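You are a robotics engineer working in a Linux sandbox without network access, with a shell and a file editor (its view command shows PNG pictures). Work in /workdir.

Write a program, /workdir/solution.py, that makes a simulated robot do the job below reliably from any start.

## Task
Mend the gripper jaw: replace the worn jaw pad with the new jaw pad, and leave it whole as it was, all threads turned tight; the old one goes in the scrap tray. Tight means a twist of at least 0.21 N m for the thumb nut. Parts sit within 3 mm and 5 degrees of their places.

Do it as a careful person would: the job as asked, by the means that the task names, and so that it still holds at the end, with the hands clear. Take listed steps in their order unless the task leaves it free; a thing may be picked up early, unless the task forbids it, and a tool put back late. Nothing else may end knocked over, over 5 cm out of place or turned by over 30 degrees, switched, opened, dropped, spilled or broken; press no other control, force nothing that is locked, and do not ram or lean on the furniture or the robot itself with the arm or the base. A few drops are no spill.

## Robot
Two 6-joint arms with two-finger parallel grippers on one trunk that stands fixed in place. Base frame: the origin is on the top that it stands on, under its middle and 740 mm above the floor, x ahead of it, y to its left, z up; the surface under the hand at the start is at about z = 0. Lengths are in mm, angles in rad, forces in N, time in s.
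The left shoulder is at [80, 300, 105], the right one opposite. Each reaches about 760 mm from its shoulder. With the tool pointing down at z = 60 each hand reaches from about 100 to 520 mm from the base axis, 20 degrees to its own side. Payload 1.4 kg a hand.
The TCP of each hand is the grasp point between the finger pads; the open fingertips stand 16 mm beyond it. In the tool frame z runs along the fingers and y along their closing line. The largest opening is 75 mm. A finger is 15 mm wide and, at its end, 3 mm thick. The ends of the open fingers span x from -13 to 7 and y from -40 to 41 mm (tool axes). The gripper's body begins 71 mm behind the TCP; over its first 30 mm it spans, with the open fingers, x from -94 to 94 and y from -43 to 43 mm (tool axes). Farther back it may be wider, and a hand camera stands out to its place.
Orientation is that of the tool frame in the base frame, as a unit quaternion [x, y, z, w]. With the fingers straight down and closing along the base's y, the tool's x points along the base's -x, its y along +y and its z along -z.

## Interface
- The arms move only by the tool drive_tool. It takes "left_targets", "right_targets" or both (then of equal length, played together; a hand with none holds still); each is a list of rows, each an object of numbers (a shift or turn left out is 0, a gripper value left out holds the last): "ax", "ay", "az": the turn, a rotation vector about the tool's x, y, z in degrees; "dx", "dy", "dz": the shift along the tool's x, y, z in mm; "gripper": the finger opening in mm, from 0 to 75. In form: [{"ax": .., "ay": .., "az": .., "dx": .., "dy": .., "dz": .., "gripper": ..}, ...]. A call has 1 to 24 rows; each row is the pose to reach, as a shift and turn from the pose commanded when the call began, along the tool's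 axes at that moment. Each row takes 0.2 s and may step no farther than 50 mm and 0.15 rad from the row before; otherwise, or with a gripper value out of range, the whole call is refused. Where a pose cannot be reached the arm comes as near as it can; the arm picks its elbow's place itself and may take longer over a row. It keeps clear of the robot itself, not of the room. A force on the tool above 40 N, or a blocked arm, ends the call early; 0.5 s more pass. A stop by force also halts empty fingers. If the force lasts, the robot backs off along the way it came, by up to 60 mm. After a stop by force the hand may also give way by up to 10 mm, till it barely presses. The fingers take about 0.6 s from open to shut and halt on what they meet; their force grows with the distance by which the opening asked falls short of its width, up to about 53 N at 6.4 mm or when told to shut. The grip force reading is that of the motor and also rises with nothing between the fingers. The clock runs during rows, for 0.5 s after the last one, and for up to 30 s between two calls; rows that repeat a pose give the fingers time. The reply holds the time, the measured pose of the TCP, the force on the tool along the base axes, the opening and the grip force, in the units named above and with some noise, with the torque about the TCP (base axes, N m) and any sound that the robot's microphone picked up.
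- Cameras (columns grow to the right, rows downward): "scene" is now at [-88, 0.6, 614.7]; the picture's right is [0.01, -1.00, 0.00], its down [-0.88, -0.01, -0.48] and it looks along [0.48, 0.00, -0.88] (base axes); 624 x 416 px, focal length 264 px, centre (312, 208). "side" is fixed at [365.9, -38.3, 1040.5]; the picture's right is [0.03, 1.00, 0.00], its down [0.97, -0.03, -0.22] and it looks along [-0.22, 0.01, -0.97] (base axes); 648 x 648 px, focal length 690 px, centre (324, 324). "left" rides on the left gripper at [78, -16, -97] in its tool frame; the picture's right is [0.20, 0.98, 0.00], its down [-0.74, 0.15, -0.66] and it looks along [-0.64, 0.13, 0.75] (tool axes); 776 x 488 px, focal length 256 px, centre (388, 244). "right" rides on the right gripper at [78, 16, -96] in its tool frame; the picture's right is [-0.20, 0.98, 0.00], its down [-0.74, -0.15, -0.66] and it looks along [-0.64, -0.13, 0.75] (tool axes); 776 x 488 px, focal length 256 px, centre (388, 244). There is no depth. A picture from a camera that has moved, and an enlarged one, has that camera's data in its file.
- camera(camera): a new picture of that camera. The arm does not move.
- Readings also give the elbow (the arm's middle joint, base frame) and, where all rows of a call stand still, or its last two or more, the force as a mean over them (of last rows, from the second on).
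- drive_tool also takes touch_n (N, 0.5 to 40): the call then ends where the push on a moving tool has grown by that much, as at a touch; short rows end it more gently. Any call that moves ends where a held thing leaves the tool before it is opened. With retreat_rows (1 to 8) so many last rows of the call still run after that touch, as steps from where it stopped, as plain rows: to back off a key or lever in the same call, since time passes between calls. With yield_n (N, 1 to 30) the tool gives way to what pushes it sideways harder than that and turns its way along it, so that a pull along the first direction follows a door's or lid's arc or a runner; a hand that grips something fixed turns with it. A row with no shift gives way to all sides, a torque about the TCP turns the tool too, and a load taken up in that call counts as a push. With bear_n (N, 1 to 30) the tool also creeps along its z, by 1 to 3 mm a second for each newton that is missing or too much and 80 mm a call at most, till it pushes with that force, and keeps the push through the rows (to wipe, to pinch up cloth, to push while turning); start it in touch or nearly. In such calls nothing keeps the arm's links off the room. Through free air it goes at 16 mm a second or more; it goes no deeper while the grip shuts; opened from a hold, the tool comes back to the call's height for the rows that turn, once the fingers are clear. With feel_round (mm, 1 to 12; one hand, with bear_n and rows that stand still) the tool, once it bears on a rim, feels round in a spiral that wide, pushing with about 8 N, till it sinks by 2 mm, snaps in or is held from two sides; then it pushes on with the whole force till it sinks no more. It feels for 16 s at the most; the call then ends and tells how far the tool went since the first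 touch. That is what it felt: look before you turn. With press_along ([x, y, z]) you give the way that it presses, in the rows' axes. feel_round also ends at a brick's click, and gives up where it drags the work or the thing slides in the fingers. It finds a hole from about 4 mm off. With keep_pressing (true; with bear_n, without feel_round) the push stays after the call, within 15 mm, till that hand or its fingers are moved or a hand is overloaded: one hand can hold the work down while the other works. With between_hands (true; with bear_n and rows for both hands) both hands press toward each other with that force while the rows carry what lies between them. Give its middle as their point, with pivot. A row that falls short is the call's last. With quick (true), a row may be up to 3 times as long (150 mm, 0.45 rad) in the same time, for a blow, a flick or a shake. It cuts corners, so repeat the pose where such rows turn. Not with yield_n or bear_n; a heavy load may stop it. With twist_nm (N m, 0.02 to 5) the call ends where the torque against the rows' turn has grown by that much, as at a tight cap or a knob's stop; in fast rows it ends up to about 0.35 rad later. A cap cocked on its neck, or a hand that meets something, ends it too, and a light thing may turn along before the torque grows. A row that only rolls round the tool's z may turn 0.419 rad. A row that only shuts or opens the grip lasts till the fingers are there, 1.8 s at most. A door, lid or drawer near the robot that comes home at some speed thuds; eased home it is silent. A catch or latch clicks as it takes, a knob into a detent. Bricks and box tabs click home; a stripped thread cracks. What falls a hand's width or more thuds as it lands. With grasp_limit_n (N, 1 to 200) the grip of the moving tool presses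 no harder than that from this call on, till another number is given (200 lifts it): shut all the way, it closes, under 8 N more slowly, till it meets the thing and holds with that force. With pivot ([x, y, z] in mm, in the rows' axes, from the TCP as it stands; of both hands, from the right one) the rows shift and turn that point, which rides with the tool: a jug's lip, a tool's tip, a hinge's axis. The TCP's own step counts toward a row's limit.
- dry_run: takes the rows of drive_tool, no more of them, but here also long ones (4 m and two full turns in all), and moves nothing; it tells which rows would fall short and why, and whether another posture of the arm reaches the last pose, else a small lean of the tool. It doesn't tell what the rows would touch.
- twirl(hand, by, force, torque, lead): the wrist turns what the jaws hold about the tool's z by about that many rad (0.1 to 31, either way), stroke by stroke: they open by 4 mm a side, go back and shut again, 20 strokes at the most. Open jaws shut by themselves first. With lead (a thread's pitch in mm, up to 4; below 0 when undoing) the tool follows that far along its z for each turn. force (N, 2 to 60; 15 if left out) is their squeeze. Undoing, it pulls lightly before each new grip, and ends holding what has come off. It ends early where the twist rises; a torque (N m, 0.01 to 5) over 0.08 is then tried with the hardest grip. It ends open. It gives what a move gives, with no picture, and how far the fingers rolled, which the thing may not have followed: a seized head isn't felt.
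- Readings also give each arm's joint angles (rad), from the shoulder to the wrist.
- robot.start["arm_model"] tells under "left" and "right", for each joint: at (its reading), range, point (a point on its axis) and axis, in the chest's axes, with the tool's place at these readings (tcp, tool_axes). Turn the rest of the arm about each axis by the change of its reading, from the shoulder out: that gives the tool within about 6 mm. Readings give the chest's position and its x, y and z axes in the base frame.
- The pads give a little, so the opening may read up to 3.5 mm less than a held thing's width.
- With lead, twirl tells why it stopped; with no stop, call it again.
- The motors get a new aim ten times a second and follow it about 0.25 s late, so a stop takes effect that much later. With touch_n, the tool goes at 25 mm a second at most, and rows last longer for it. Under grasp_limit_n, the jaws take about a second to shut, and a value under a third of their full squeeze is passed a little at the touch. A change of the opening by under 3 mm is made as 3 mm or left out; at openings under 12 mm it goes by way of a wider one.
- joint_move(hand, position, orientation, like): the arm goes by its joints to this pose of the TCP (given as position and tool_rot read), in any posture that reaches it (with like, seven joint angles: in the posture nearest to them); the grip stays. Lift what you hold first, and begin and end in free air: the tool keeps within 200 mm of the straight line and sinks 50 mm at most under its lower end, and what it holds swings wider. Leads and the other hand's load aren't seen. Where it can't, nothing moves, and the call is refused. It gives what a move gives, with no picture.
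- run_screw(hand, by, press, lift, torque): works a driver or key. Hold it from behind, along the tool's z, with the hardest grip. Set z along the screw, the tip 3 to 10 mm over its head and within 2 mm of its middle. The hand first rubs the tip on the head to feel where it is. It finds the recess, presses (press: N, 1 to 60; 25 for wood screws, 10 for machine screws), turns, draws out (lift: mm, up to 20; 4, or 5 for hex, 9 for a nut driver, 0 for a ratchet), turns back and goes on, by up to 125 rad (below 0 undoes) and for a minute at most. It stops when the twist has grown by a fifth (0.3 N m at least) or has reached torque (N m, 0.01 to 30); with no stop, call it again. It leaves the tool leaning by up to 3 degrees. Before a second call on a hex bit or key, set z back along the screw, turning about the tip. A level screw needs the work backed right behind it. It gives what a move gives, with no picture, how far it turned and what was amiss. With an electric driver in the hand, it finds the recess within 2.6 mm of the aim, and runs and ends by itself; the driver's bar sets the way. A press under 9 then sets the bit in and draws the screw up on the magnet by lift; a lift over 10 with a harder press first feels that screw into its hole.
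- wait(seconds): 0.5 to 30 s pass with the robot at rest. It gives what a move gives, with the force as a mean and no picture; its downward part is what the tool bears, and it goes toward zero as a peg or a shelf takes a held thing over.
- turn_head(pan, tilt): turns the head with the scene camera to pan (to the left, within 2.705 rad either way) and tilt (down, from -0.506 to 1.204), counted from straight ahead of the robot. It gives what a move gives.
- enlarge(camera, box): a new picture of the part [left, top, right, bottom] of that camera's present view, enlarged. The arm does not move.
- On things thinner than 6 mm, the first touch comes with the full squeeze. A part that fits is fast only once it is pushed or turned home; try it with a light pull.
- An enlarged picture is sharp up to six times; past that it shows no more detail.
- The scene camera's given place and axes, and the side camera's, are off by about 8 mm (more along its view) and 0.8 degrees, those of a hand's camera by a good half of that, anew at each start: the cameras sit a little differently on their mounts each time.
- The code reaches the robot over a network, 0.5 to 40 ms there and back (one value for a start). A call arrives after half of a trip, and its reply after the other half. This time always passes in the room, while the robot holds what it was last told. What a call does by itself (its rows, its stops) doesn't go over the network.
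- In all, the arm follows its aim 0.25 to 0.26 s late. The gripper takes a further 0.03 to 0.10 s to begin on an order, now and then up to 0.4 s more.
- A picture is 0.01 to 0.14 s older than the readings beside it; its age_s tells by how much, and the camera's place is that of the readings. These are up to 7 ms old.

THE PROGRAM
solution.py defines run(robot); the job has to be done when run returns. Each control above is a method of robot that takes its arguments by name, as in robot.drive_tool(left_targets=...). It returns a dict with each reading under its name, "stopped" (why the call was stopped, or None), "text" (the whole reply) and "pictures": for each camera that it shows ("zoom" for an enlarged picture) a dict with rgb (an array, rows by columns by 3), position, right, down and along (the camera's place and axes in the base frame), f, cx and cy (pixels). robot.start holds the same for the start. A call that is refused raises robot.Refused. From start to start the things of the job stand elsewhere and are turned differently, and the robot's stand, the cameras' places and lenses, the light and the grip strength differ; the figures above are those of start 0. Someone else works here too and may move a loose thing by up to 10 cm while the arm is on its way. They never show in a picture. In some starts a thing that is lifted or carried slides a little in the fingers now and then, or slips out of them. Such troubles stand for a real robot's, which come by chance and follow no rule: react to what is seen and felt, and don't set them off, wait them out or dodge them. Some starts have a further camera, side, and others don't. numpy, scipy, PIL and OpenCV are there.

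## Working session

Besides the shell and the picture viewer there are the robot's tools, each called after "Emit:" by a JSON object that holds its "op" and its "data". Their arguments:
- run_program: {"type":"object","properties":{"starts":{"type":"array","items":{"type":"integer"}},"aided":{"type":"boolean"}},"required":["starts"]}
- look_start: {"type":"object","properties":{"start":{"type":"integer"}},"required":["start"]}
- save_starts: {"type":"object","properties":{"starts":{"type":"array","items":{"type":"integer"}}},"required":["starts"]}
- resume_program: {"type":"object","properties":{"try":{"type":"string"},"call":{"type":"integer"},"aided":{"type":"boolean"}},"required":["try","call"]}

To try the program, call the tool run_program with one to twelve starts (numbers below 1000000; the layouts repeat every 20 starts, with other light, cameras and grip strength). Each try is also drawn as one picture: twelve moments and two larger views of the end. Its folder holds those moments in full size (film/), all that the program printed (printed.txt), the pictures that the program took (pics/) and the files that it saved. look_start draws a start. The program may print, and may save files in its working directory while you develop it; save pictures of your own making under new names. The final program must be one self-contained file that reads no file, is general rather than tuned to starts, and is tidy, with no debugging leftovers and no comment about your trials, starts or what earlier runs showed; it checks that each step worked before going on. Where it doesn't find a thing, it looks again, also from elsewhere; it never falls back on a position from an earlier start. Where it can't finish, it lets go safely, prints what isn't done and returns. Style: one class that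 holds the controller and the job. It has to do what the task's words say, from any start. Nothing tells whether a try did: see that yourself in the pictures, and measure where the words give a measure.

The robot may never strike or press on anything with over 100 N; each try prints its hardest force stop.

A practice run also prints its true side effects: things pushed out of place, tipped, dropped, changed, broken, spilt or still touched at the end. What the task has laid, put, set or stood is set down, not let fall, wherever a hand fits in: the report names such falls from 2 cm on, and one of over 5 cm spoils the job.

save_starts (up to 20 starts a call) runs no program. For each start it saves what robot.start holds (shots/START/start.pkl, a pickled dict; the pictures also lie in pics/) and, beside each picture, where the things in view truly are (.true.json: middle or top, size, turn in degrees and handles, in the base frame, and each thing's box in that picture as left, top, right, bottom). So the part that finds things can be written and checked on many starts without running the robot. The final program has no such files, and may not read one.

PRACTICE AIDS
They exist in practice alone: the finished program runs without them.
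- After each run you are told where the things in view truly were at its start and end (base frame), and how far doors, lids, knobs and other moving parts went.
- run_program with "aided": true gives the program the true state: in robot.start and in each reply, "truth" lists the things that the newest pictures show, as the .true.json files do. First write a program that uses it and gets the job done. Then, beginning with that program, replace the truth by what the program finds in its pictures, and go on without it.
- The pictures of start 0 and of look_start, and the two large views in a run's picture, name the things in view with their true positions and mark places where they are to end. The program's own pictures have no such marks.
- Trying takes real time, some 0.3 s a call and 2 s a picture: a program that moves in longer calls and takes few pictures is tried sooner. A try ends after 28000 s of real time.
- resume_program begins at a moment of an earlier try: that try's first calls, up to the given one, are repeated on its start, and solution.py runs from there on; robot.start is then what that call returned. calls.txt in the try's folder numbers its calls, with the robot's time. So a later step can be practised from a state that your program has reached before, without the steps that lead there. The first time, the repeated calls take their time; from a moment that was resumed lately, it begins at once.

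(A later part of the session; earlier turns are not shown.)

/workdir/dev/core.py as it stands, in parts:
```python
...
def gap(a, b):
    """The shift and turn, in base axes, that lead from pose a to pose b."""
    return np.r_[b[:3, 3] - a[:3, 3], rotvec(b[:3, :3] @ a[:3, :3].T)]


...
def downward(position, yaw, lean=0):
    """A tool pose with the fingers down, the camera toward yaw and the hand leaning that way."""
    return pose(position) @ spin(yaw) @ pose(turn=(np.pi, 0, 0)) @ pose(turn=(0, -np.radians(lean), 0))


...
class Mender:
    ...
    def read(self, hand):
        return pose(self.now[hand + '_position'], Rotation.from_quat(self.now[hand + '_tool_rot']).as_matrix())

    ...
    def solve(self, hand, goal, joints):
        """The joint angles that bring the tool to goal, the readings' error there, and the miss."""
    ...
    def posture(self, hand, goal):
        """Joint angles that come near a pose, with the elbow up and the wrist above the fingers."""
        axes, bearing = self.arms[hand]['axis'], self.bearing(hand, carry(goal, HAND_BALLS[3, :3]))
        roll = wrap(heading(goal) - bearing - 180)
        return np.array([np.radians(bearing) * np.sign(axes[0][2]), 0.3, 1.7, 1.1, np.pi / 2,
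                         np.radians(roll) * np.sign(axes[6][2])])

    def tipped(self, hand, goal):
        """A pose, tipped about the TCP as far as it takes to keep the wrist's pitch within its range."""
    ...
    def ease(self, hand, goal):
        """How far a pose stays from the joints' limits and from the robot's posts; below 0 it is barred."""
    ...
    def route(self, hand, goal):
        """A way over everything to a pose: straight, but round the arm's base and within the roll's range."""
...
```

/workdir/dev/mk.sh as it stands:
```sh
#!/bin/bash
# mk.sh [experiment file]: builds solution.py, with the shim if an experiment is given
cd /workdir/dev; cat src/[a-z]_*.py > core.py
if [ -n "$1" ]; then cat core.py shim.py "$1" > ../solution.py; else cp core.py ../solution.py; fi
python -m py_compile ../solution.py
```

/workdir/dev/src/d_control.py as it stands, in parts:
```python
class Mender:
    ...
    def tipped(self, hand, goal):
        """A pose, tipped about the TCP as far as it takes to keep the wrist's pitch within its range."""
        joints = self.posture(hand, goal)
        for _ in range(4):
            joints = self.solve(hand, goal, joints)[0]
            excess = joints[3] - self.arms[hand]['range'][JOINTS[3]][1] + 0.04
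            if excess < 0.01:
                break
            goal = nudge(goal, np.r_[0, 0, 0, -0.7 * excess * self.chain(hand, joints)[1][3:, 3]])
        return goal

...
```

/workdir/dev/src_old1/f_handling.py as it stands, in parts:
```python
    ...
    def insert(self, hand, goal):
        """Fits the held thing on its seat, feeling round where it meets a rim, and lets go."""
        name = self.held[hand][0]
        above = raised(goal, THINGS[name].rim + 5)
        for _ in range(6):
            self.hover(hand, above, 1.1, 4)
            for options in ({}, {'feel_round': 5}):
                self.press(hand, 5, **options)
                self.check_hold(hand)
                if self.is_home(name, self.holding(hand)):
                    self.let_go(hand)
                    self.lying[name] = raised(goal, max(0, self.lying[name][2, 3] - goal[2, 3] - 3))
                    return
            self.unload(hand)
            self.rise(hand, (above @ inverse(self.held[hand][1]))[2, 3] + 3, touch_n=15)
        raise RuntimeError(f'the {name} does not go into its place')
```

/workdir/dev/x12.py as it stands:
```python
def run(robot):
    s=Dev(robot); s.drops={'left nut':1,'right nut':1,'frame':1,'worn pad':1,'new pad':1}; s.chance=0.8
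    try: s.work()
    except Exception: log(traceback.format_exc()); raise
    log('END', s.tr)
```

Emit:
{"op": "run_program", "data": {"starts": [0,5,11,13], "aided": true}}

```text
start 0: the program crashed; ended at 4 s after 2 calls; force stops 0; side effects: none; picture: runs/028_start0/film.png
truly, at the start (base frame, mm): new jaw pad middle [252.0, 298.0, 13.0], turned -57.0 degrees; clamp frame middle [250.0, -30.0, 38.0], turned -90.0 degrees; thumb nut middle [250.0, 60.0, 55.0], turned -90.0 degrees; thumb nut middle [250.0, -120.0, 55.0], turned -90.0 degrees; worn jaw pad middle [250.0, -30.0, 42.0], turned -90.0 degrees; jaw scrap top [260.0, -320.0, 4.0], turned -90.0 degrees; scrap tray middle [260.0, -320.0, 18.0], turned -90.0 degrees; marker pen middle [620.0, 440.0, 9.0], turned -75.0 degrees; leaflet middle [455.0, 8.0, 133.0], turned -86.0 degrees; folding rule middle [620.0, -510.0, 17.0], turned -97.0 degrees
truly, at the end (base frame, mm): new jaw pad middle [252.0, 298.0, 13.0], turned -57.0 degrees; clamp frame middle [250.0, -30.0, 38.0], turned -90.0 degrees; thumb nut middle [250.0, 60.0, 55.0], turned -90.0 degrees; thumb nut middle [250.0, -120.0, 55.0], turned -90.0 degrees; worn jaw pad middle [250.0, -30.0, 42.0], turned -90.0 degrees; jaw scrap top [260.0, -320.0, 4.0], turned -90.0 degrees; scrap tray middle [260.0, -320.0, 18.0], turned -90.0 degrees; leaflet middle [455.0, 8.0, 133.0], turned -86.0 degrees; marker pen middle [620.0, 440.0, 9.0], turned -75.0 degrees; folding rule middle [620.0, -510.0, 17.0], turned -97.0 degrees
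Traceback (most recent call last):
  File "solution.py", line 1651, in run
    try: s.work()
         ~~~~~~^^
  File "solution.py", line 1534, in work
    self.mend()
    ~~~~~~~~~^^
  File "solution.py", line 1498, in mend
    self.survey()
    ~~~~~~~~~~~^^
  File "solution.py", line 1067, in survey
    self.calibrate(hand)
    ~~~~~~~~~~~~~~^^^^^^
  File "solution.py", line 865, in calibrate
    self.rest(hand, bearing)
    ~~~~~~~~~^^^^^^^^^^^^^^^
  File "solution.py", line 781, in rest
    self.cruise(hand, downward(point, bearing + 180))
    ~~~~~~~~~~~^^^^^^^^^^^^^^^^^^^^^^^^^^^^^^^^^^^^^^
  File "solution.py", line 757, in cruise
    return self.follow(hand, self.route(hand, goal), **options)
                             ~~~~~~~~~~^^^^^^^^^^^^
  File "solution.py", line 753, in route
    return [self.tipped(hand, at) for at in path + [goal] * (abs(goal[2, 3] - height) > 2)]
                                                   ~~~~~~~^~~~~~~~~~~~~~~~~~~~~~~~~~~~~~~~
TypeError: can't multiply sequence by non-int of type 'numpy.bool'

start 5: the program crashed; ended at 3 s after 2 calls; force stops 0; side effects: none; picture: runs/028_start5/film.png
truly, at the start (base frame, mm): new jaw pad middle [72.0, 165.0, 13.0], turned -160.0 degrees; clamp frame middle [250.0, 70.0, 38.0], turned -90.0 degrees; thumb nut middle [250.0, 160.0, 55.0], turned -90.0 degrees; thumb nut middle [250.0, -20.0, 55.0], turned -90.0 degrees; worn jaw pad middle [250.0, 70.0, 42.0], turned -90.0 degrees; jaw scrap top [260.0, -220.0, 4.0], turned -90.0 degrees; scrap tray middle [260.0, -220.0, 18.0], turned -90.0 degrees; leaflet middle [468.0, 127.0, 133.0], turned -77.0 degrees; folding rule middle [620.0, -410.0, 17.0], turned -97.0 degrees; marker pen middle [620.0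, 540.0, 9.0], turned -75.0 degrees
truly, at the end (base frame, mm): new jaw pad middle [72.0, 165.0, 13.0], turned -160.0 degrees; clamp frame middle [250.0, 70.0, 38.0], turned -90.0 degrees; thumb nut middle [250.0, 160.0, 55.0], turned -90.0 degrees; thumb nut middle [250.0, -20.0, 55.0], turned -90.0 degrees; worn jaw pad middle [250.0, 70.0, 42.0], turned -90.0 degrees; jaw scrap top [260.0, -220.0, 4.0], turned -90.0 degrees; scrap tray middle [260.0, -220.0, 18.0], turned -90.0 degrees; leaflet middle [468.0, 127.0, 133.0], turned -77.0 degrees; folding rule middle [620.0, -410.0, 17.0], turned -97.0 degrees; marker pen middle [620.0, 540.0, 9.0], turned -75.0 degrees
Traceback (most recent call last):
  File "solution.py", line 1651, in run
    try: s.work()
         ~~~~~~^^
  File "solution.py", line 1534, in work
    self.mend()
    ~~~~~~~~~^^
  File "solution.py", line 1498, in mend
    self.survey()
    ~~~~~~~~~~~^^
  File "solution.py", line 1067, in survey
    self.calibrate(hand)
    ~~~~~~~~~~~~~~^^^^^^
  File "solution.py", line 865, in calibrate
    self.rest(hand, bearing)
    ~~~~~~~~~^^^^^^^^^^^^^^^
  File "solution.py", line 781, in rest
    self.cruise(hand, downward(point, bearing + 180))
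    ~~~~~~~~~~~^^^^^^^^^^^^^^^^^^^^^^^^^^^^^^^^^^^^^^
  File "solution.py", line 757, in cruise
    return self.follow(hand, self.route(hand, goal), **options)
                             ~~~~~~~~~~^^^^^^^^^^^^
  File "solution.py", line 753, in route
    return [self.tipped(hand, at) for at in path + [goal] * (abs(goal[2, 3] - height) > 2)]
                                                   ~~~~~~~^~~~~~~~~~~~~~~~~~~~~~~~~~~~~~~~
TypeError: can't multiply sequence by non-int of type 'numpy.bool'

start 11: the program crashed; ended at 3 s after 2 calls; force stops 0; side effects: none; picture: runs/028_start11/film.png
truly, at the start (base frame, mm): new jaw pad middle [168.0, 210.0, 13.0], turned 59.0 degrees; clamp frame middle [200.0, -80.0, 38.0], turned -90.0 degrees; thumb nut middle [200.0, 10.0, 55.0], turned -90.0 degrees; thumb nut middle [200.0, -170.0, 55.0], turned -90.0 degrees; worn jaw pad middle [200.0, -80.0, 42.0], turned -90.0 degrees; jaw scrap top [210.0, -370.0, 4.0], turned -90.0 degrees; scrap tray middle [210.0, -370.0, 18.0], turned -90.0 degrees; marker pen middle [570.0, 390.0, 9.0], turned -75.0 degrees; leaflet middle [496.0, -71.0, 133.0], turned -109.0 degrees; folding rule middle [570.0, -560.0, 17.0], turned -97.0 degrees
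truly, at the end (base frame, mm): new jaw pad middle [168.0, 210.0, 13.0], turned 59.0 degrees; clamp frame middle [200.0, -80.0, 38.0], turned -90.0 degrees; thumb nut middle [200.0, 10.0, 55.0], turned -90.0 degrees; thumb nut middle [200.0, -170.0, 55.0], turned -90.0 degrees; worn jaw pad middle [200.0, -80.0, 42.0], turned -90.0 degrees; jaw scrap top [210.0, -370.0, 4.0], turned -90.0 degrees; scrap tray middle [210.0, -370.0, 18.0], turned -90.0 degrees; leaflet middle [496.0, -71.0, 133.0], turned -109.0 degrees; marker pen middle [570.0, 390.0, 9.0], turned -75.0 degrees; folding rule middle [570.0, -560.0, 17.0], turned -97.0 degrees
Traceback (most recent call last):
  File "solution.py", line 1651, in run
    try: s.work()
         ~~~~~~^^
  File "solution.py", line 1534, in work
    self.mend()
    ~~~~~~~~~^^
  File "solution.py", line 1498, in mend
    self.survey()
    ~~~~~~~~~~~^^
  File "solution.py", line 1067, in survey
    self.calibrate(hand)
    ~~~~~~~~~~~~~~^^^^^^
  File "solution.py", line 865, in calibrate
    self.rest(hand, bearing)
    ~~~~~~~~~^^^^^^^^^^^^^^^
  File "solution.py", line 781, in rest
    self.cruise(hand, downward(point, bearing + 180))
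    ~~~~~~~~~~~^^^^^^^^^^^^^^^^^^^^^^^^^^^^^^^^^^^^^^
  File "solution.py", line 757, in cruise
    return self.follow(hand, self.route(hand, goal), **options)
                             ~~~~~~~~~~^^^^^^^^^^^^
  File "solution.py", line 753, in route
    return [self.tipped(hand, at) for at in path + [goal] * (abs(goal[2, 3] - height) > 2)]
                                                   ~~~~~~~^~~~~~~~~~~~~~~~~~~~~~~~~~~~~~~~
TypeError: can't multiply sequence by non-int of type 'numpy.bool'

start 13: the program crashed; ended at 4 s after 2 calls; force stops 0; side effects: none; picture: runs/028_start13/film.png
truly, at the start (base frame, mm): new jaw pad middle [135.0, 64.0, 13.0], turned 10.0 degrees; clamp frame middle [300.0, -80.0, 38.0], turned -90.0 degrees; thumb nut middle [300.0, 10.0, 55.0], turned -90.0 degrees; thumb nut middle [300.0, -170.0, 55.0], turned -90.0 degrees; worn jaw pad middle [300.0, -80.0, 42.0], turned -90.0 degrees; jaw scrap top [310.0, -370.0, 4.0], turned -90.0 degrees; scrap tray middle [310.0, -370.0, 18.0], turned -90.0 degrees; leaflet middle [580.0, -153.0, 133.0], turned -97.0 degrees; marker pen middle [670.0, 390.0, 9.0], turned -75.0 degrees; folding rule middle [670.0, -560.0, 17.0], turned -97.0 degrees
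truly, at the end (base frame, mm): new jaw pad middle [135.0, 64.0, 13.0], turned 10.0 degrees; clamp frame middle [300.0, -80.0, 38.0], turned -90.0 degrees; thumb nut middle [300.0, 10.0, 55.0], turned -90.0 degrees; thumb nut middle [300.0, -170.0, 55.0], turned -90.0 degrees; worn jaw pad middle [300.0, -80.0, 42.0], turned -90.0 degrees; jaw scrap top [310.0, -370.0, 4.0], turned -90.0 degrees; scrap tray middle [310.0, -370.0, 18.0], turned -90.0 degrees; leaflet middle [580.0, -153.0, 133.0], turned -97.0 degrees; marker pen middle [670.0, 390.0, 9.0], turned -75.0 degrees
Traceback (most recent call last):
  File "solution.py", line 1651, in run
    try: s.work()
         ~~~~~~^^
  File "solution.py", line 1534, in work
    self.mend()
    ~~~~~~~~~^^
  File "solution.py", line 1498, in mend
    self.survey()
    ~~~~~~~~~~~^^
  File "solution.py", line 1067, in survey
    self.calibrate(hand)
    ~~~~~~~~~~~~~~^^^^^^
  File "solution.py", line 865, in calibrate
    self.rest(hand, bearing)
    ~~~~~~~~~^^^^^^^^^^^^^^^
  File "solution.py", line 781, in rest
    self.cruise(hand, downward(point, bearing + 180))
    ~~~~~~~~~~~^^^^^^^^^^^^^^^^^^^^^^^^^^^^^^^^^^^^^^
  File "solution.py", line 757, in cruise
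    return self.follow(hand, self.route(hand, goal), **options)
                             ~~~~~~~~~~^^^^^^^^^^^^
  File "solution.py", line 753, in route
    return [self.tipped(hand, at) for at in path + [goal] * (abs(goal[2, 3] - height) > 2)]
                                                   ~~~~~~~^~~~~~~~~~~~~~~~~~~~~~~~~~~~~~~~
TypeError: can't multiply sequence by non-int of type 'numpy.bool'
```

```bash
cd /workdir/dev; python - <<'E'
def sub(f,a,b):
    s=open(f).read(); assert s.count(a)==1,(f,a,s.count(a)); open(f,'w').write(s.replace(a,b))
sub('src/d_control.py',"path + [goal] * (abs(goal[2, 3] - height) > 2)]","path + ([goal] if abs(goal[2, 3] - height) > 2 else [])]")
E
./mk.sh x12.py; python - <<'E'
from ex import *
m=Mender(R)
for hand,p,yaw,lean in (('left',(244,317,130),153,24),('left',(244,317,130),153,-24),('right',(199,-465,210),130,0),('left',(207,324,115),-92,35),('left',(207,324,115),-92,-35),('left',(400,100,115),140,45),('left',(400,100,115),140,-45)):
    g=downward(p,yaw,lean); t=time.time(); h=m.tipped(hand,g); t=time.time()-t
    print(p,yaw,lean,'%.2f -> %.2f'%(m.ease(hand,g),m.ease(hand,h)),np.degrees(gap(g,h)[3:]),m.solve(hand,h,m.posture(hand,h))[0].round(2).tolist(),'%.3fs'%t)
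print(len(m.route('left',downward((200,460,115),-130))))
E
python -m pyflakes core.py 2>/dev/null
```

```text
(244, 317, 130) 153 24 0.13 -> 0.13 [0. 0. 0.] [-0.18, -0.51, 2.18, 1.13, 1.32, -0.61] 0.007s
(244, 317, 130) 153 -24 -0.06 -> 0.03 [-0.9 -7.9 -0. ] [0.11, 0.04, 1.84, 1.51, 1.71, -0.33] 0.018s
(199, -465, 210) 130 0 -0.12 -> 0.04 [-8.3 -7.  -0. ] [-0.87, -0.15, 1.6, 1.5, 1.57, 0.0] 0.016s
(207, 324, 115) -92 35 0.04 -> 0.04 [0. 0. 0.] [0.24, -0.43, 2.21, 1.5, 2.17, 1.82] 0.005s
(207, 324, 115) -92 -35 0.04 -> 0.04 [0. 0. 0.] [-0.8, -0.02, 2.15, 1.5, 1.17, 0.64] 0.004s
(400, 100, 115) 140 45 1.02 -> 1.02 [0. 0. 0.] [0.49, -0.04, 2.04, 0.35, 1.42, -0.15] 0.004s
(400, 100, 115) 140 -45 -1.00 -> 0.55 [-62.2 -95.5  -0. ] [0.58, -0.21, 2.51, -0.38, 1.66, -0.09] 0.058s
10
```

```bash
cd /workdir/dev; python - <<'E'
def sub(f,a,b):
    s=open(f).read(); assert s.count(a)==1,(f,a,s.count(a)); open(f,'w').write(s.replace(a,b))
sub('src/d_control.py','''        joints = self.posture(hand, goal)
        for _ in range(4):
            joints = self.solve(hand, goal, joints)[0]
''','''        for _ in range(6):
            joints = self.solve(hand, goal, self.posture(hand, goal))[0]
''')
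sub('src/d_control.py',"-0.7 * excess * self","-min(0.7 * excess, 0.15) * self")
E
./mk.sh x12.py; python - <<'E'
from ex import *
m=Mender(R)
for hand,p,yaw,lean in (('left',(244,317,130),153,-24),('right',(199,-465,210),130,0),('left',(400,100,115),140,-30),('left',(400,100,115),140,-45),('left',(300,300,115),180,-45),('left',(500,300,115),180,-25)):
    g=downward(p,yaw,lean); t=time.time(); h=m.tipped(hand,g); t=time.time()-t
    print(p,yaw,lean,'%.2f -> %.2f'%(m.ease(hand,g),m.ease(hand,h)),np.degrees(gap(g,h)[3:]),m.solve(hand,h,m.posture(hand,h))[0].round(2).tolist(),'%.3fs'%t)
E
```

```text
(244, 317, 130) 153 -24 -0.06 -> 0.03 [-0.9 -7.9 -0. ] [0.11, 0.04, 1.84, 1.51, 1.71, -0.33] 0.030s
(199, -465, 210) 130 0 -0.12 -> 0.04 [-8.3 -7.  -0. ] [-0.87, -0.15, 1.6, 1.5, 1.57, 0.0] 0.025s
(400, 100, 115) 140 -30 -1.00 -> 0.08 [-17.4 -27.   -0. ] [0.57, 0.64, 0.99, 1.45, 1.63, -0.11] 0.079s
(400, 100, 115) 140 -45 -1.00 -> 0.06 [-25.3 -38.8  -0. ] [0.58, 0.66, 0.96, 1.48, 1.66, -0.09] 0.118s
(300, 300, 115) 180 -45 -0.38 -> 0.03 [  0. -30.  -0.] [-0.0, 0.28, 1.61, 1.5, 1.57, -0.0] 0.030s
(500, 300, 115) 180 -25 -1.00 -> 0.08 [  0.  -33.2   0. ] [-0.0, 0.77, 0.75, 1.45, 1.57, -0.0] 0.096s
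```

Emit:
{"op": "run_program", "data": {"starts": [0,5,11,13], "aided": true}}

```text
start 0: the program ran to its end; ended at 4094 s after 2679 calls; force stops 0; side effects: none; picture: runs/029_start0/film.png
truly, at the start (base frame, mm): new jaw pad middle [252.0, 298.0, 13.0], turned -57.0 degrees; clamp frame middle [250.0, -30.0, 38.0], turned -90.0 degrees; thumb nut middle [250.0, 60.0, 55.0], turned -90.0 degrees; thumb nut middle [250.0, -120.0, 55.0], turned -90.0 degrees; worn jaw pad middle [250.0, -30.0, 42.0], turned -90.0 degrees; jaw scrap top [260.0, -320.0, 4.0], turned -90.0 degrees; scrap tray middle [260.0, -320.0, 18.0], turned -90.0 degrees; marker pen middle [620.0, 440.0, 9.0], turned -75.0 degrees; leaflet middle [455.0, 8.0, 133.0], turned -86.0 degrees; folding rule middle [620.0, -510.0, 17.0], turned -97.0 degrees
truly, at the end (base frame, mm): new jaw pad middle [252.0, 298.0, 13.0], turned -57.0 degrees; clamp frame middle [118.0, 44.0, 5.0], turned -91.0 degrees; thumb nut middle [186.0, 112.0, 12.0], turned -60.0 degrees; thumb nut middle [147.0, -150.0, 12.0], turned -174.0 degrees; worn jaw pad middle [455.0, -381.0, 13.0], turned -90.0 degrees; jaw scrap top [257.0, -332.0, 4.0], turned -88.0 degrees; scrap tray middle [257.0, -332.0, 18.0], turned -88.0 degrees; marker pen middle [620.0, 440.0, 9.0], turned -75.0 degrees; folding rule middle [620.0, -510.0, 17.0], turned -97.0 degrees
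Trying again: TEST DROP at row 18 of 20.
Trying again: TEST DROP at row 11 of 20.
Trying again: TEST DROP at row 1 of 8.
Trying again: TEST DROP at row 12 of 20.
Trying again: the worn pad is not where it was.
Stopped: the job makes no headway. Not done: worn pad in the tray; new pad home; frame home; left nut home; left nut run down; right nut home; right nut run down; right nut snug; left nut tight; right nut tight

start 5: the program ran to its end; ended at 1292 s after 926 calls; force stops 0; side effects: none; picture: runs/029_start5/film.png
truly, at the start (base frame, mm): new jaw pad middle [72.0, 165.0, 13.0], turned -160.0 degrees; clamp frame middle [250.0, 70.0, 38.0], turned -90.0 degrees; thumb nut middle [250.0, 160.0, 55.0], turned -90.0 degrees; thumb nut middle [250.0, -20.0, 55.0], turned -90.0 degrees; worn jaw pad middle [250.0, 70.0, 42.0], turned -90.0 degrees; jaw scrap top [260.0, -220.0, 4.0], turned -90.0 degrees; scrap tray middle [260.0, -220.0, 18.0], turned -90.0 degrees; leaflet middle [468.0, 127.0, 133.0], turned -77.0 degrees; folding rule middle [620.0, -410.0, 17.0], turned -97.0 degrees; marker pen middle [620.0, 540.0, 9.0], turned -75.0 degrees
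truly, at the end (base frame, mm): new jaw pad middle [251.0, 70.0, 42.0], turned -90.0 degrees; clamp frame middle [179.0, 26.0, 5.0], turned -90.0 degrees; thumb nut middle [206.0, 280.0, 12.0], turned -83.0 degrees; thumb nut middle [157.0, -121.0, 12.0], turned -56.0 degrees; worn jaw pad middle [263.0, -221.0, 17.0], turned -90.0 degrees; jaw scrap top [260.0, -220.0, 4.0], turned -90.0 degrees; scrap tray middle [260.0, -220.0, 18.0], turned -90.0 degrees; leaflet middle [468.0, 127.0, 133.0], turned -77.0 degrees; folding rule middle [620.0, -410.0, 17.0], turned -97.0 degrees; marker pen middle [620.0, 540.0, 9.0], turned -75.0 degrees
Trying again: TEST DROP at row 0 of 20.
Trying again: TEST DROP at row 4 of 6.
Trying again: TEST DROP at row 3 of 12.
Trying again: the worn pad was stopped on its way down.
Trying again: the way with the worn pad was cut short.
Trying again: the way with the worn pad was cut short.
Trying again: the worn pad did not come down on its place.
Trying again: the new pad is not where it was.
Trying again: TEST DROP at row 1 of 10.
Trying again: the fingers missed the frame.
Trying again: the frame is out of reach.
Trying again: the frame is out of reach.
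Trying again: the frame is out of reach.
Trying again: the frame is out of reach.
Trying again: the frame is out of reach.
Trying again: the frame is out of reach.
Trying again: the frame is out of reach.
Stopped: the frame is out of reach. Not done: frame home; left nut home; left nut run down; right nut home; right nut run down; right nut snug; left nut tight; right nut tight

start 11: the program ran to its end; ended at 1874 s after 1301 calls; force stops 1, the hardest at 46 N; side effects: none; picture: runs/029_start11/film.png
truly, at the start (base frame, mm): new jaw pad middle [168.0, 210.0, 13.0], turned 59.0 degrees; clamp frame middle [200.0, -80.0, 38.0], turned -90.0 degrees; thumb nut middle [200.0, 10.0, 55.0], turned -90.0 degrees; thumb nut middle [200.0, -170.0, 55.0], turned -90.0 degrees; worn jaw pad middle [200.0, -80.0, 42.0], turned -90.0 degrees; jaw scrap top [210.0, -370.0, 4.0], turned -90.0 degrees; scrap tray middle [210.0, -370.0, 18.0], turned -90.0 degrees; marker pen middle [570.0, 390.0, 9.0], turned -75.0 degrees; leaflet middle [496.0, -71.0, 133.0], turned -109.0 degrees; folding rule middle [570.0, -560.0, 17.0], turned -97.0 degrees
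truly, at the end (base frame, mm): new jaw pad middle [200.0, -80.0, 42.0], turned -90.0 degrees; clamp frame middle [199.0, -80.0, 38.0], turned -90.0 degrees; thumb nut middle [200.0, 10.0, 54.0], turned 2.0 degrees; thumb nut middle [200.0, -170.0, 55.0], turned -14.0 degrees; worn jaw pad middle [212.0, -373.0, 17.0], turned 90.0 degrees; jaw scrap top [210.0, -370.0, 4.0], turned -90.0 degrees; scrap tray middle [210.0, -370.0, 18.0], turned -90.0 degrees; folding rule middle [570.0, -560.0, 17.0], turned -97.0 degrees; marker pen middle [570.0, 390.0, 9.0], turned -75.0 degrees
Trying again: TEST DROP at row 3 of 9.
Trying again: TEST DROP at row 6 of 20.
Trying again: TEST DROP at row 0 of 6.
Trying again: TEST DROP at row 11 of 20.
Trying again: TEST DROP at row 3 of 13.
Trying again: something is in the way to the left nut.
The right nut bears 0.50 N m.
The left nut bears 0.35 N m.
The right nut bears 0.41 N m.
The jaw is mended.

start 13: the program ran to its end; ended at 2719 s after 1766 calls; force stops 2, the hardest at 40 N; side effects: jaw scrap was pushed out of place; jaw scrap is still touched; picture: runs/029_start13/film.png
truly, at the start (base frame, mm): new jaw pad middle [135.0, 64.0, 13.0], turned 10.0 degrees; clamp frame middle [300.0, -80.0, 38.0], turned -90.0 degrees; thumb nut middle [300.0, 10.0, 55.0], turned -90.0 degrees; thumb nut middle [300.0, -170.0, 55.0], turned -90.0 degrees; worn jaw pad middle [300.0, -80.0, 42.0], turned -90.0 degrees; jaw scrap top [310.0, -370.0, 4.0], turned -90.0 degrees; scrap tray middle [310.0, -370.0, 18.0], turned -90.0 degrees; leaflet middle [580.0, -153.0, 133.0], turned -97.0 degrees; marker pen middle [670.0, 390.0, 9.0], turned -75.0 degrees; folding rule middle [670.0, -560.0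, 17.0], turned -97.0 degrees
truly, at the end (base frame, mm): new jaw pad middle [300.0, -80.0, 42.0], turned 90.0 degrees; clamp frame middle [299.0, -80.0, 38.0], turned -90.0 degrees; thumb nut middle [300.0, 10.0, 54.0], turned 62.0 degrees; thumb nut middle [300.0, -170.0, 55.0], turned 80.0 degrees; worn jaw pad middle [84.0, -342.0, 17.0], turned 0.0 degrees; scrap tray middle [84.0, -341.0, 18.0], turned 180.0 degrees
Trying again: TEST DROP at row 7 of 11.
Trying again: TEST DROP at row 2 of 5.
Trying again: TEST DROP at row 4 of 5.
Trying again: TEST DROP at row 2 of 20.
Trying again: TEST DROP at row 8 of 11.
Trying again: the frame is not where it was.
Trying again: the frame is not where it was.
Trying again: the frame is not where it was.
Trying again: the frame is not where it was.
Trying again: the fingers missed the frame.
Trying again: the fingers missed the frame.
Trying again: something is in the way to the frame.
Trying again: the fingers missed the frame.
The right nut bears 0.46 N m.
The left nut bears 0.44 N m.
The right nut bears 0.44 N m.
Stopped: the worn pad is not seen in the last look. Not done: worn pad in the tray
```

```bash
cd /workdir/runs/029_start0; grep -E '>>>>|!!!!|####' log.txt | grep -v review | cut -c1-200 | head -44
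```

```text
>>>> anchor [240.85 -23.33] [254.09 -30.88] TRUE [([250.0, -30.0, 38.0], -90.0, 0)] [-4.78 -0.99]
#### move left nut on the table at call 41
!!!! mishap left nut TEST DROP at row 18 of 20
#### mishap at call 145
>>>> examine [166] left nut True guess [186. 108.] centre [186.82 109.85  11.2 ] tilt 0 yaw -74 TRUE ([186.0, 112.0, 12.0], -60.0, 0)
#### move right nut on the table at call 174
!!!! mishap right nut TEST DROP at row 11 of 20
#### mishap at call 282
>>>> examine [303] right nut True guess [ 150. -150.] centre [ 153.99 -153.87   12.9 ] tilt 179 yaw -155 TRUE ([147.0, -150.0, 12.0], -174.0, 180)
#### move frame on the table at call 311
>>>> grasp frame right margin 10 span 52 at [ 0. -0. 19.] slant 0 tool slant 0 z [-0. -0. -1.] ease 0.34
!!!! mishap frame TEST DROP at row 1 of 8
#### mishap at call 332
>>>> examine [355] frame True guess [202.  -2.] centre [254.95 -31.71  37.03] tilt 0 yaw 1 TRUE ([250.0, -30.0, 38.0], -90.0, 0)
#### move frame on the table at call 363
>>>> grasp frame right margin 10 span 52 at [ 0. -0. 19.] slant 0 tool slant 0 z [ 0.  0. -1.] ease 0.34
#### move worn pad in the tray at call 397
>>>> grasp worn pad right margin 10 span 29 at [ 0.  -0.  22.5] slant 0 tool slant 0 z [-0. -0. -1.] ease 0.32
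!!!! mishap worn pad TEST DROP at row 12 of 20
#### mishap at call 417
>>>> examine [436] worn pad True guess [ 279. -210.] centre [ 272.52 -206.24   11.81] tilt 180 yaw 98 TRUE ([251.0, -28.0, 81.0], -91.0, 1)
#### move worn pad in the tray at call 444
>>>> grasp worn pad right margin 10 span 43 at [-0.   -9.15 -4.22] slant 152 tool slant 28 z [ 0.46  0.07 -0.88] ease 0.20
!!!! mishap worn pad the worn pad is not where it was
#### mishap at call 449
>>>> examine [468] worn pad True guess [ 276. -210.] centre [ 272.51 -206.21   11.83] tilt 180 yaw 98 TRUE ([251.0, -28.0, 81.0], -91.0, 1)
#### move worn pad in the tray at call 476
>>>> grasp worn pad right margin 10 span 43 at [-0.   -9.15 -4.22] slant 152 tool slant 28 z [ 0.46  0.07 -0.88] ease 0.20
>>>> examine [518] worn pad True guess [ 438. -396.] centre [ 430.16 -395.28    9.46] tilt 179 yaw 90 TRUE ([419.0, -395.0, 13.0], 179.0, 180)
#### move worn pad in the tray at call 518
>>>> grasp worn pad right margin 10 span 43 at [-0.   -5.4   2.85] slant 152 tool slant 28 z [ 0.47 -0.01 -0.88] ease 0.36
>>>> examine [562] worn pad True guess [ 423. -273.] centre [ 430.83 -259.96   11.73] tilt 179 yaw 121 TRUE ([427.0, -274.0, 25.0], -151.0, 124)
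#### move worn pad in the tray at call 562
>>>> grasp worn pad right margin 10 span 43 at [ -0.   -43.46   4.61] slant 152 tool slant 28 z [ 0.4   0.26 -0.88] ease 0.36
>>>> examine [605] worn pad True guess [ 438. -423.] centre [ 430.44 -421.82    9.77] tilt 178 yaw 90 TRUE ([416.0, -421.0, 13.0], 179.0, 180)
#### move worn pad in the tray at call 605
>>>> grasp worn pad right margin 10 span 43 at [-0.   -4.46  4.61] slant 152 tool slant 27 z [ 0.45 -0.02 -0.89] ease 0.36
>>>> examine [647] worn pad True guess [ 438. -402.] centre [ 430.73 -398.98   10.36] tilt 179 yaw 91 TRUE ([417.0, -399.0, 13.0], -180.0, 180)
#### move worn pad in the tray at call 647
>>>> grasp worn pad right margin 10 span 43 at [-0.   -4.46  4.61] slant 152 tool slant 27 z [ 0.45  0.   -0.89] ease 0.36
>>>> examine [688] worn pad True guess [ 420. -270.] centre [ 429.5  -260.91    9.43] tilt 179 yaw 122 TRUE ([417.0, -263.0, 13.0], -149.0, 180)
#### move worn pad in the tray at call 688
>>>> grasp worn pad right margin 10 span 43 at [ -0.   -43.46   4.61] slant 152 tool slant 28 z [ 0.39  0.25 -0.88] ease 0.36
>>>> examine [730] worn pad True guess [ 435. -423.] centre [ 427.96 -419.82   10.02] tilt 178 yaw 90 TRUE ([415.0, -419.0, 13.0], 179.0, 180)
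```

```bash
cd /workdir/runs/029_start5; grep -E '>>>>|!!!!|####' log.txt | grep -v 'unseen \[\]' | cut -c1-200 | head -64
```

```text
>>>> anchor [241.76  76.08] [243.77  70.  ] TRUE [([250.0, 70.0, 38.0], -90.0, 0)] [8.29 2.86]
#### move left nut on the table at call 41
!!!! mishap left nut TEST DROP at row 0 of 20
#### mishap at call 139
>>>> examine [157] left nut True guess [273. 174.] centre [246.65 157.76  55.52] tilt 0 yaw 54 TRUE ([250.0, 160.0, 62.0], 59.0, 0)
#### move left nut on the table at call 165
#### move right nut on the table at call 194
#### move frame on the table at call 311
>>>> grasp frame left margin 10 span 52 at [-0.  0. 19.] slant 0 tool slant 0 z [ 0.  0. -1.] ease 0.36
!!!! mishap frame TEST DROP at row 4 of 6
#### mishap at call 339
>>>> examine [356] frame True guess [168.  27.] centre [163.28  25.91   5.25] tilt 0 yaw 2 TRUE ([170.0, 26.0, 5.0], -88.0, 0)
#### move worn pad in the tray at call 364
>>>> grasp worn pad right margin 10 span 29 at [ 0.   -2.   24.33] slant 10 tool slant 10 z [-0.    0.17 -0.98] ease 0.36
!!!! mishap worn pad TEST DROP at row 3 of 12
#### mishap at call 382
>>>> examine [402] worn pad True guess [250. -47.] centre [242.59  28.74  57.41] tilt 16 yaw 3 TRUE ([249.0, 29.0, 57.0], -86.0, 16)
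#### move worn pad in the tray at call 410
>>>> grasp worn pad left margin 10 span 29 at [-0.    4.46 21.39] slant 28 tool slant 44 z [-0.02 -0.69 -0.72] ease 0.36
!!!! mishap worn pad the worn pad was stopped on its way down
#### mishap at call 439
#### move worn pad in the tray at call 444
!!!! mishap worn pad the way with the worn pad was cut short
#### mishap at call 448
#### move worn pad in the tray at call 452
!!!! mishap worn pad the way with the worn pad was cut short
#### mishap at call 457
#### move worn pad in the tray at call 461
!!!! mishap worn pad the worn pad did not come down on its place
#### mishap at call 472
>>>> examine [494] worn pad True guess [  96. -120.] centre [  98.98 -121.23   13.03] tilt 1 yaw -2 TRUE ([106.0, -121.0, 13.0], -92.0, 0)
#### move worn pad in the tray at call 502
>>>> grasp worn pad right margin 10 span 29 at [ 0.    1.65 22.36] slant 10 tool slant 10 z [ 0.01 -0.18 -0.98] ease 0.15
#### move new pad home at call 541
>>>> grasp new pad left margin 10 span 29 at [ -0.  -39.   22.5] slant 0 tool slant 0 z [ 0. -0. -1.] ease 0.26
!!!! mishap new pad the new pad is not where it was
#### mishap at call 582
>>>> examine [605] new pad True guess [ 65. 166.] centre [ 47.43 106.83  15.72] tilt 2 yaw -68 TRUE ([54.0, 107.0, 13.0], -158.0, 0)
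#### move new pad home at call 613
>>>> grasp new pad left margin 10 span 29 at [-0.    4.46 21.39] slant 28 tool slant 28 z [-0.45 -0.14 -0.88] ease 0.15
!!!! mishap new pad TEST DROP at row 1 of 10
#### mishap at call 638
>>>> examine [654] new pad True guess [107.  84.] centre [ 45.91 107.57  14.33] tilt 1 yaw -68 TRUE ([53.0, 108.0, 13.0], -158.0, 0)
#### move new pad home at call 662
>>>> grasp new pad left margin 10 span 29 at [-0.    4.46 21.39] slant 28 tool slant 28 z [-0.44 -0.18 -0.88] ease 0.17
#### move frame home at call 732
>>>> grasp frame left margin 10 span 52 at [-0.  0. 21.] slant 0 tool slant 0 z [-0. -0. -1.] ease 0.36
!!!! mishap frame the fingers missed the frame
#### mishap at call 751
>>>> examine [771] frame True guess [171.  27.] centre [172.69  26.33   5.57] tilt 0 yaw 0 TRUE ([179.0, 26.0, 5.0], -90.0, 0)
#### move frame home at call 779
!!!! mishap frame the frame is out of reach
#### mishap at call 779
>>>> examine [792] frame True guess [171.  27.] centre [172.65  26.01   5.36] tilt 0 yaw 0 TRUE ([179.0, 26.0, 5.0], -90.0, 0)
#### move frame home at call 800
!!!! mishap frame the frame is out of reach
#### mishap at call 800
>>>> examine [813] frame True guess [171.  27.] centre [172.78  26.22   5.13] tilt 0 yaw 0 TRUE ([179.0, 26.0, 5.0], -90.0, 0)
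#### move frame home at call 821
!!!! mishap frame the frame is out of reach
#### mishap at call 821
>>>> examine [834] frame True guess [171.  27.] centre [172.79  26.15   5.09] tilt 0 yaw 0 TRUE ([179.0, 26.0, 5.0], -90.0, 0)
#### move frame home at call 842
!!!! mishap frame the frame is out of reach
```

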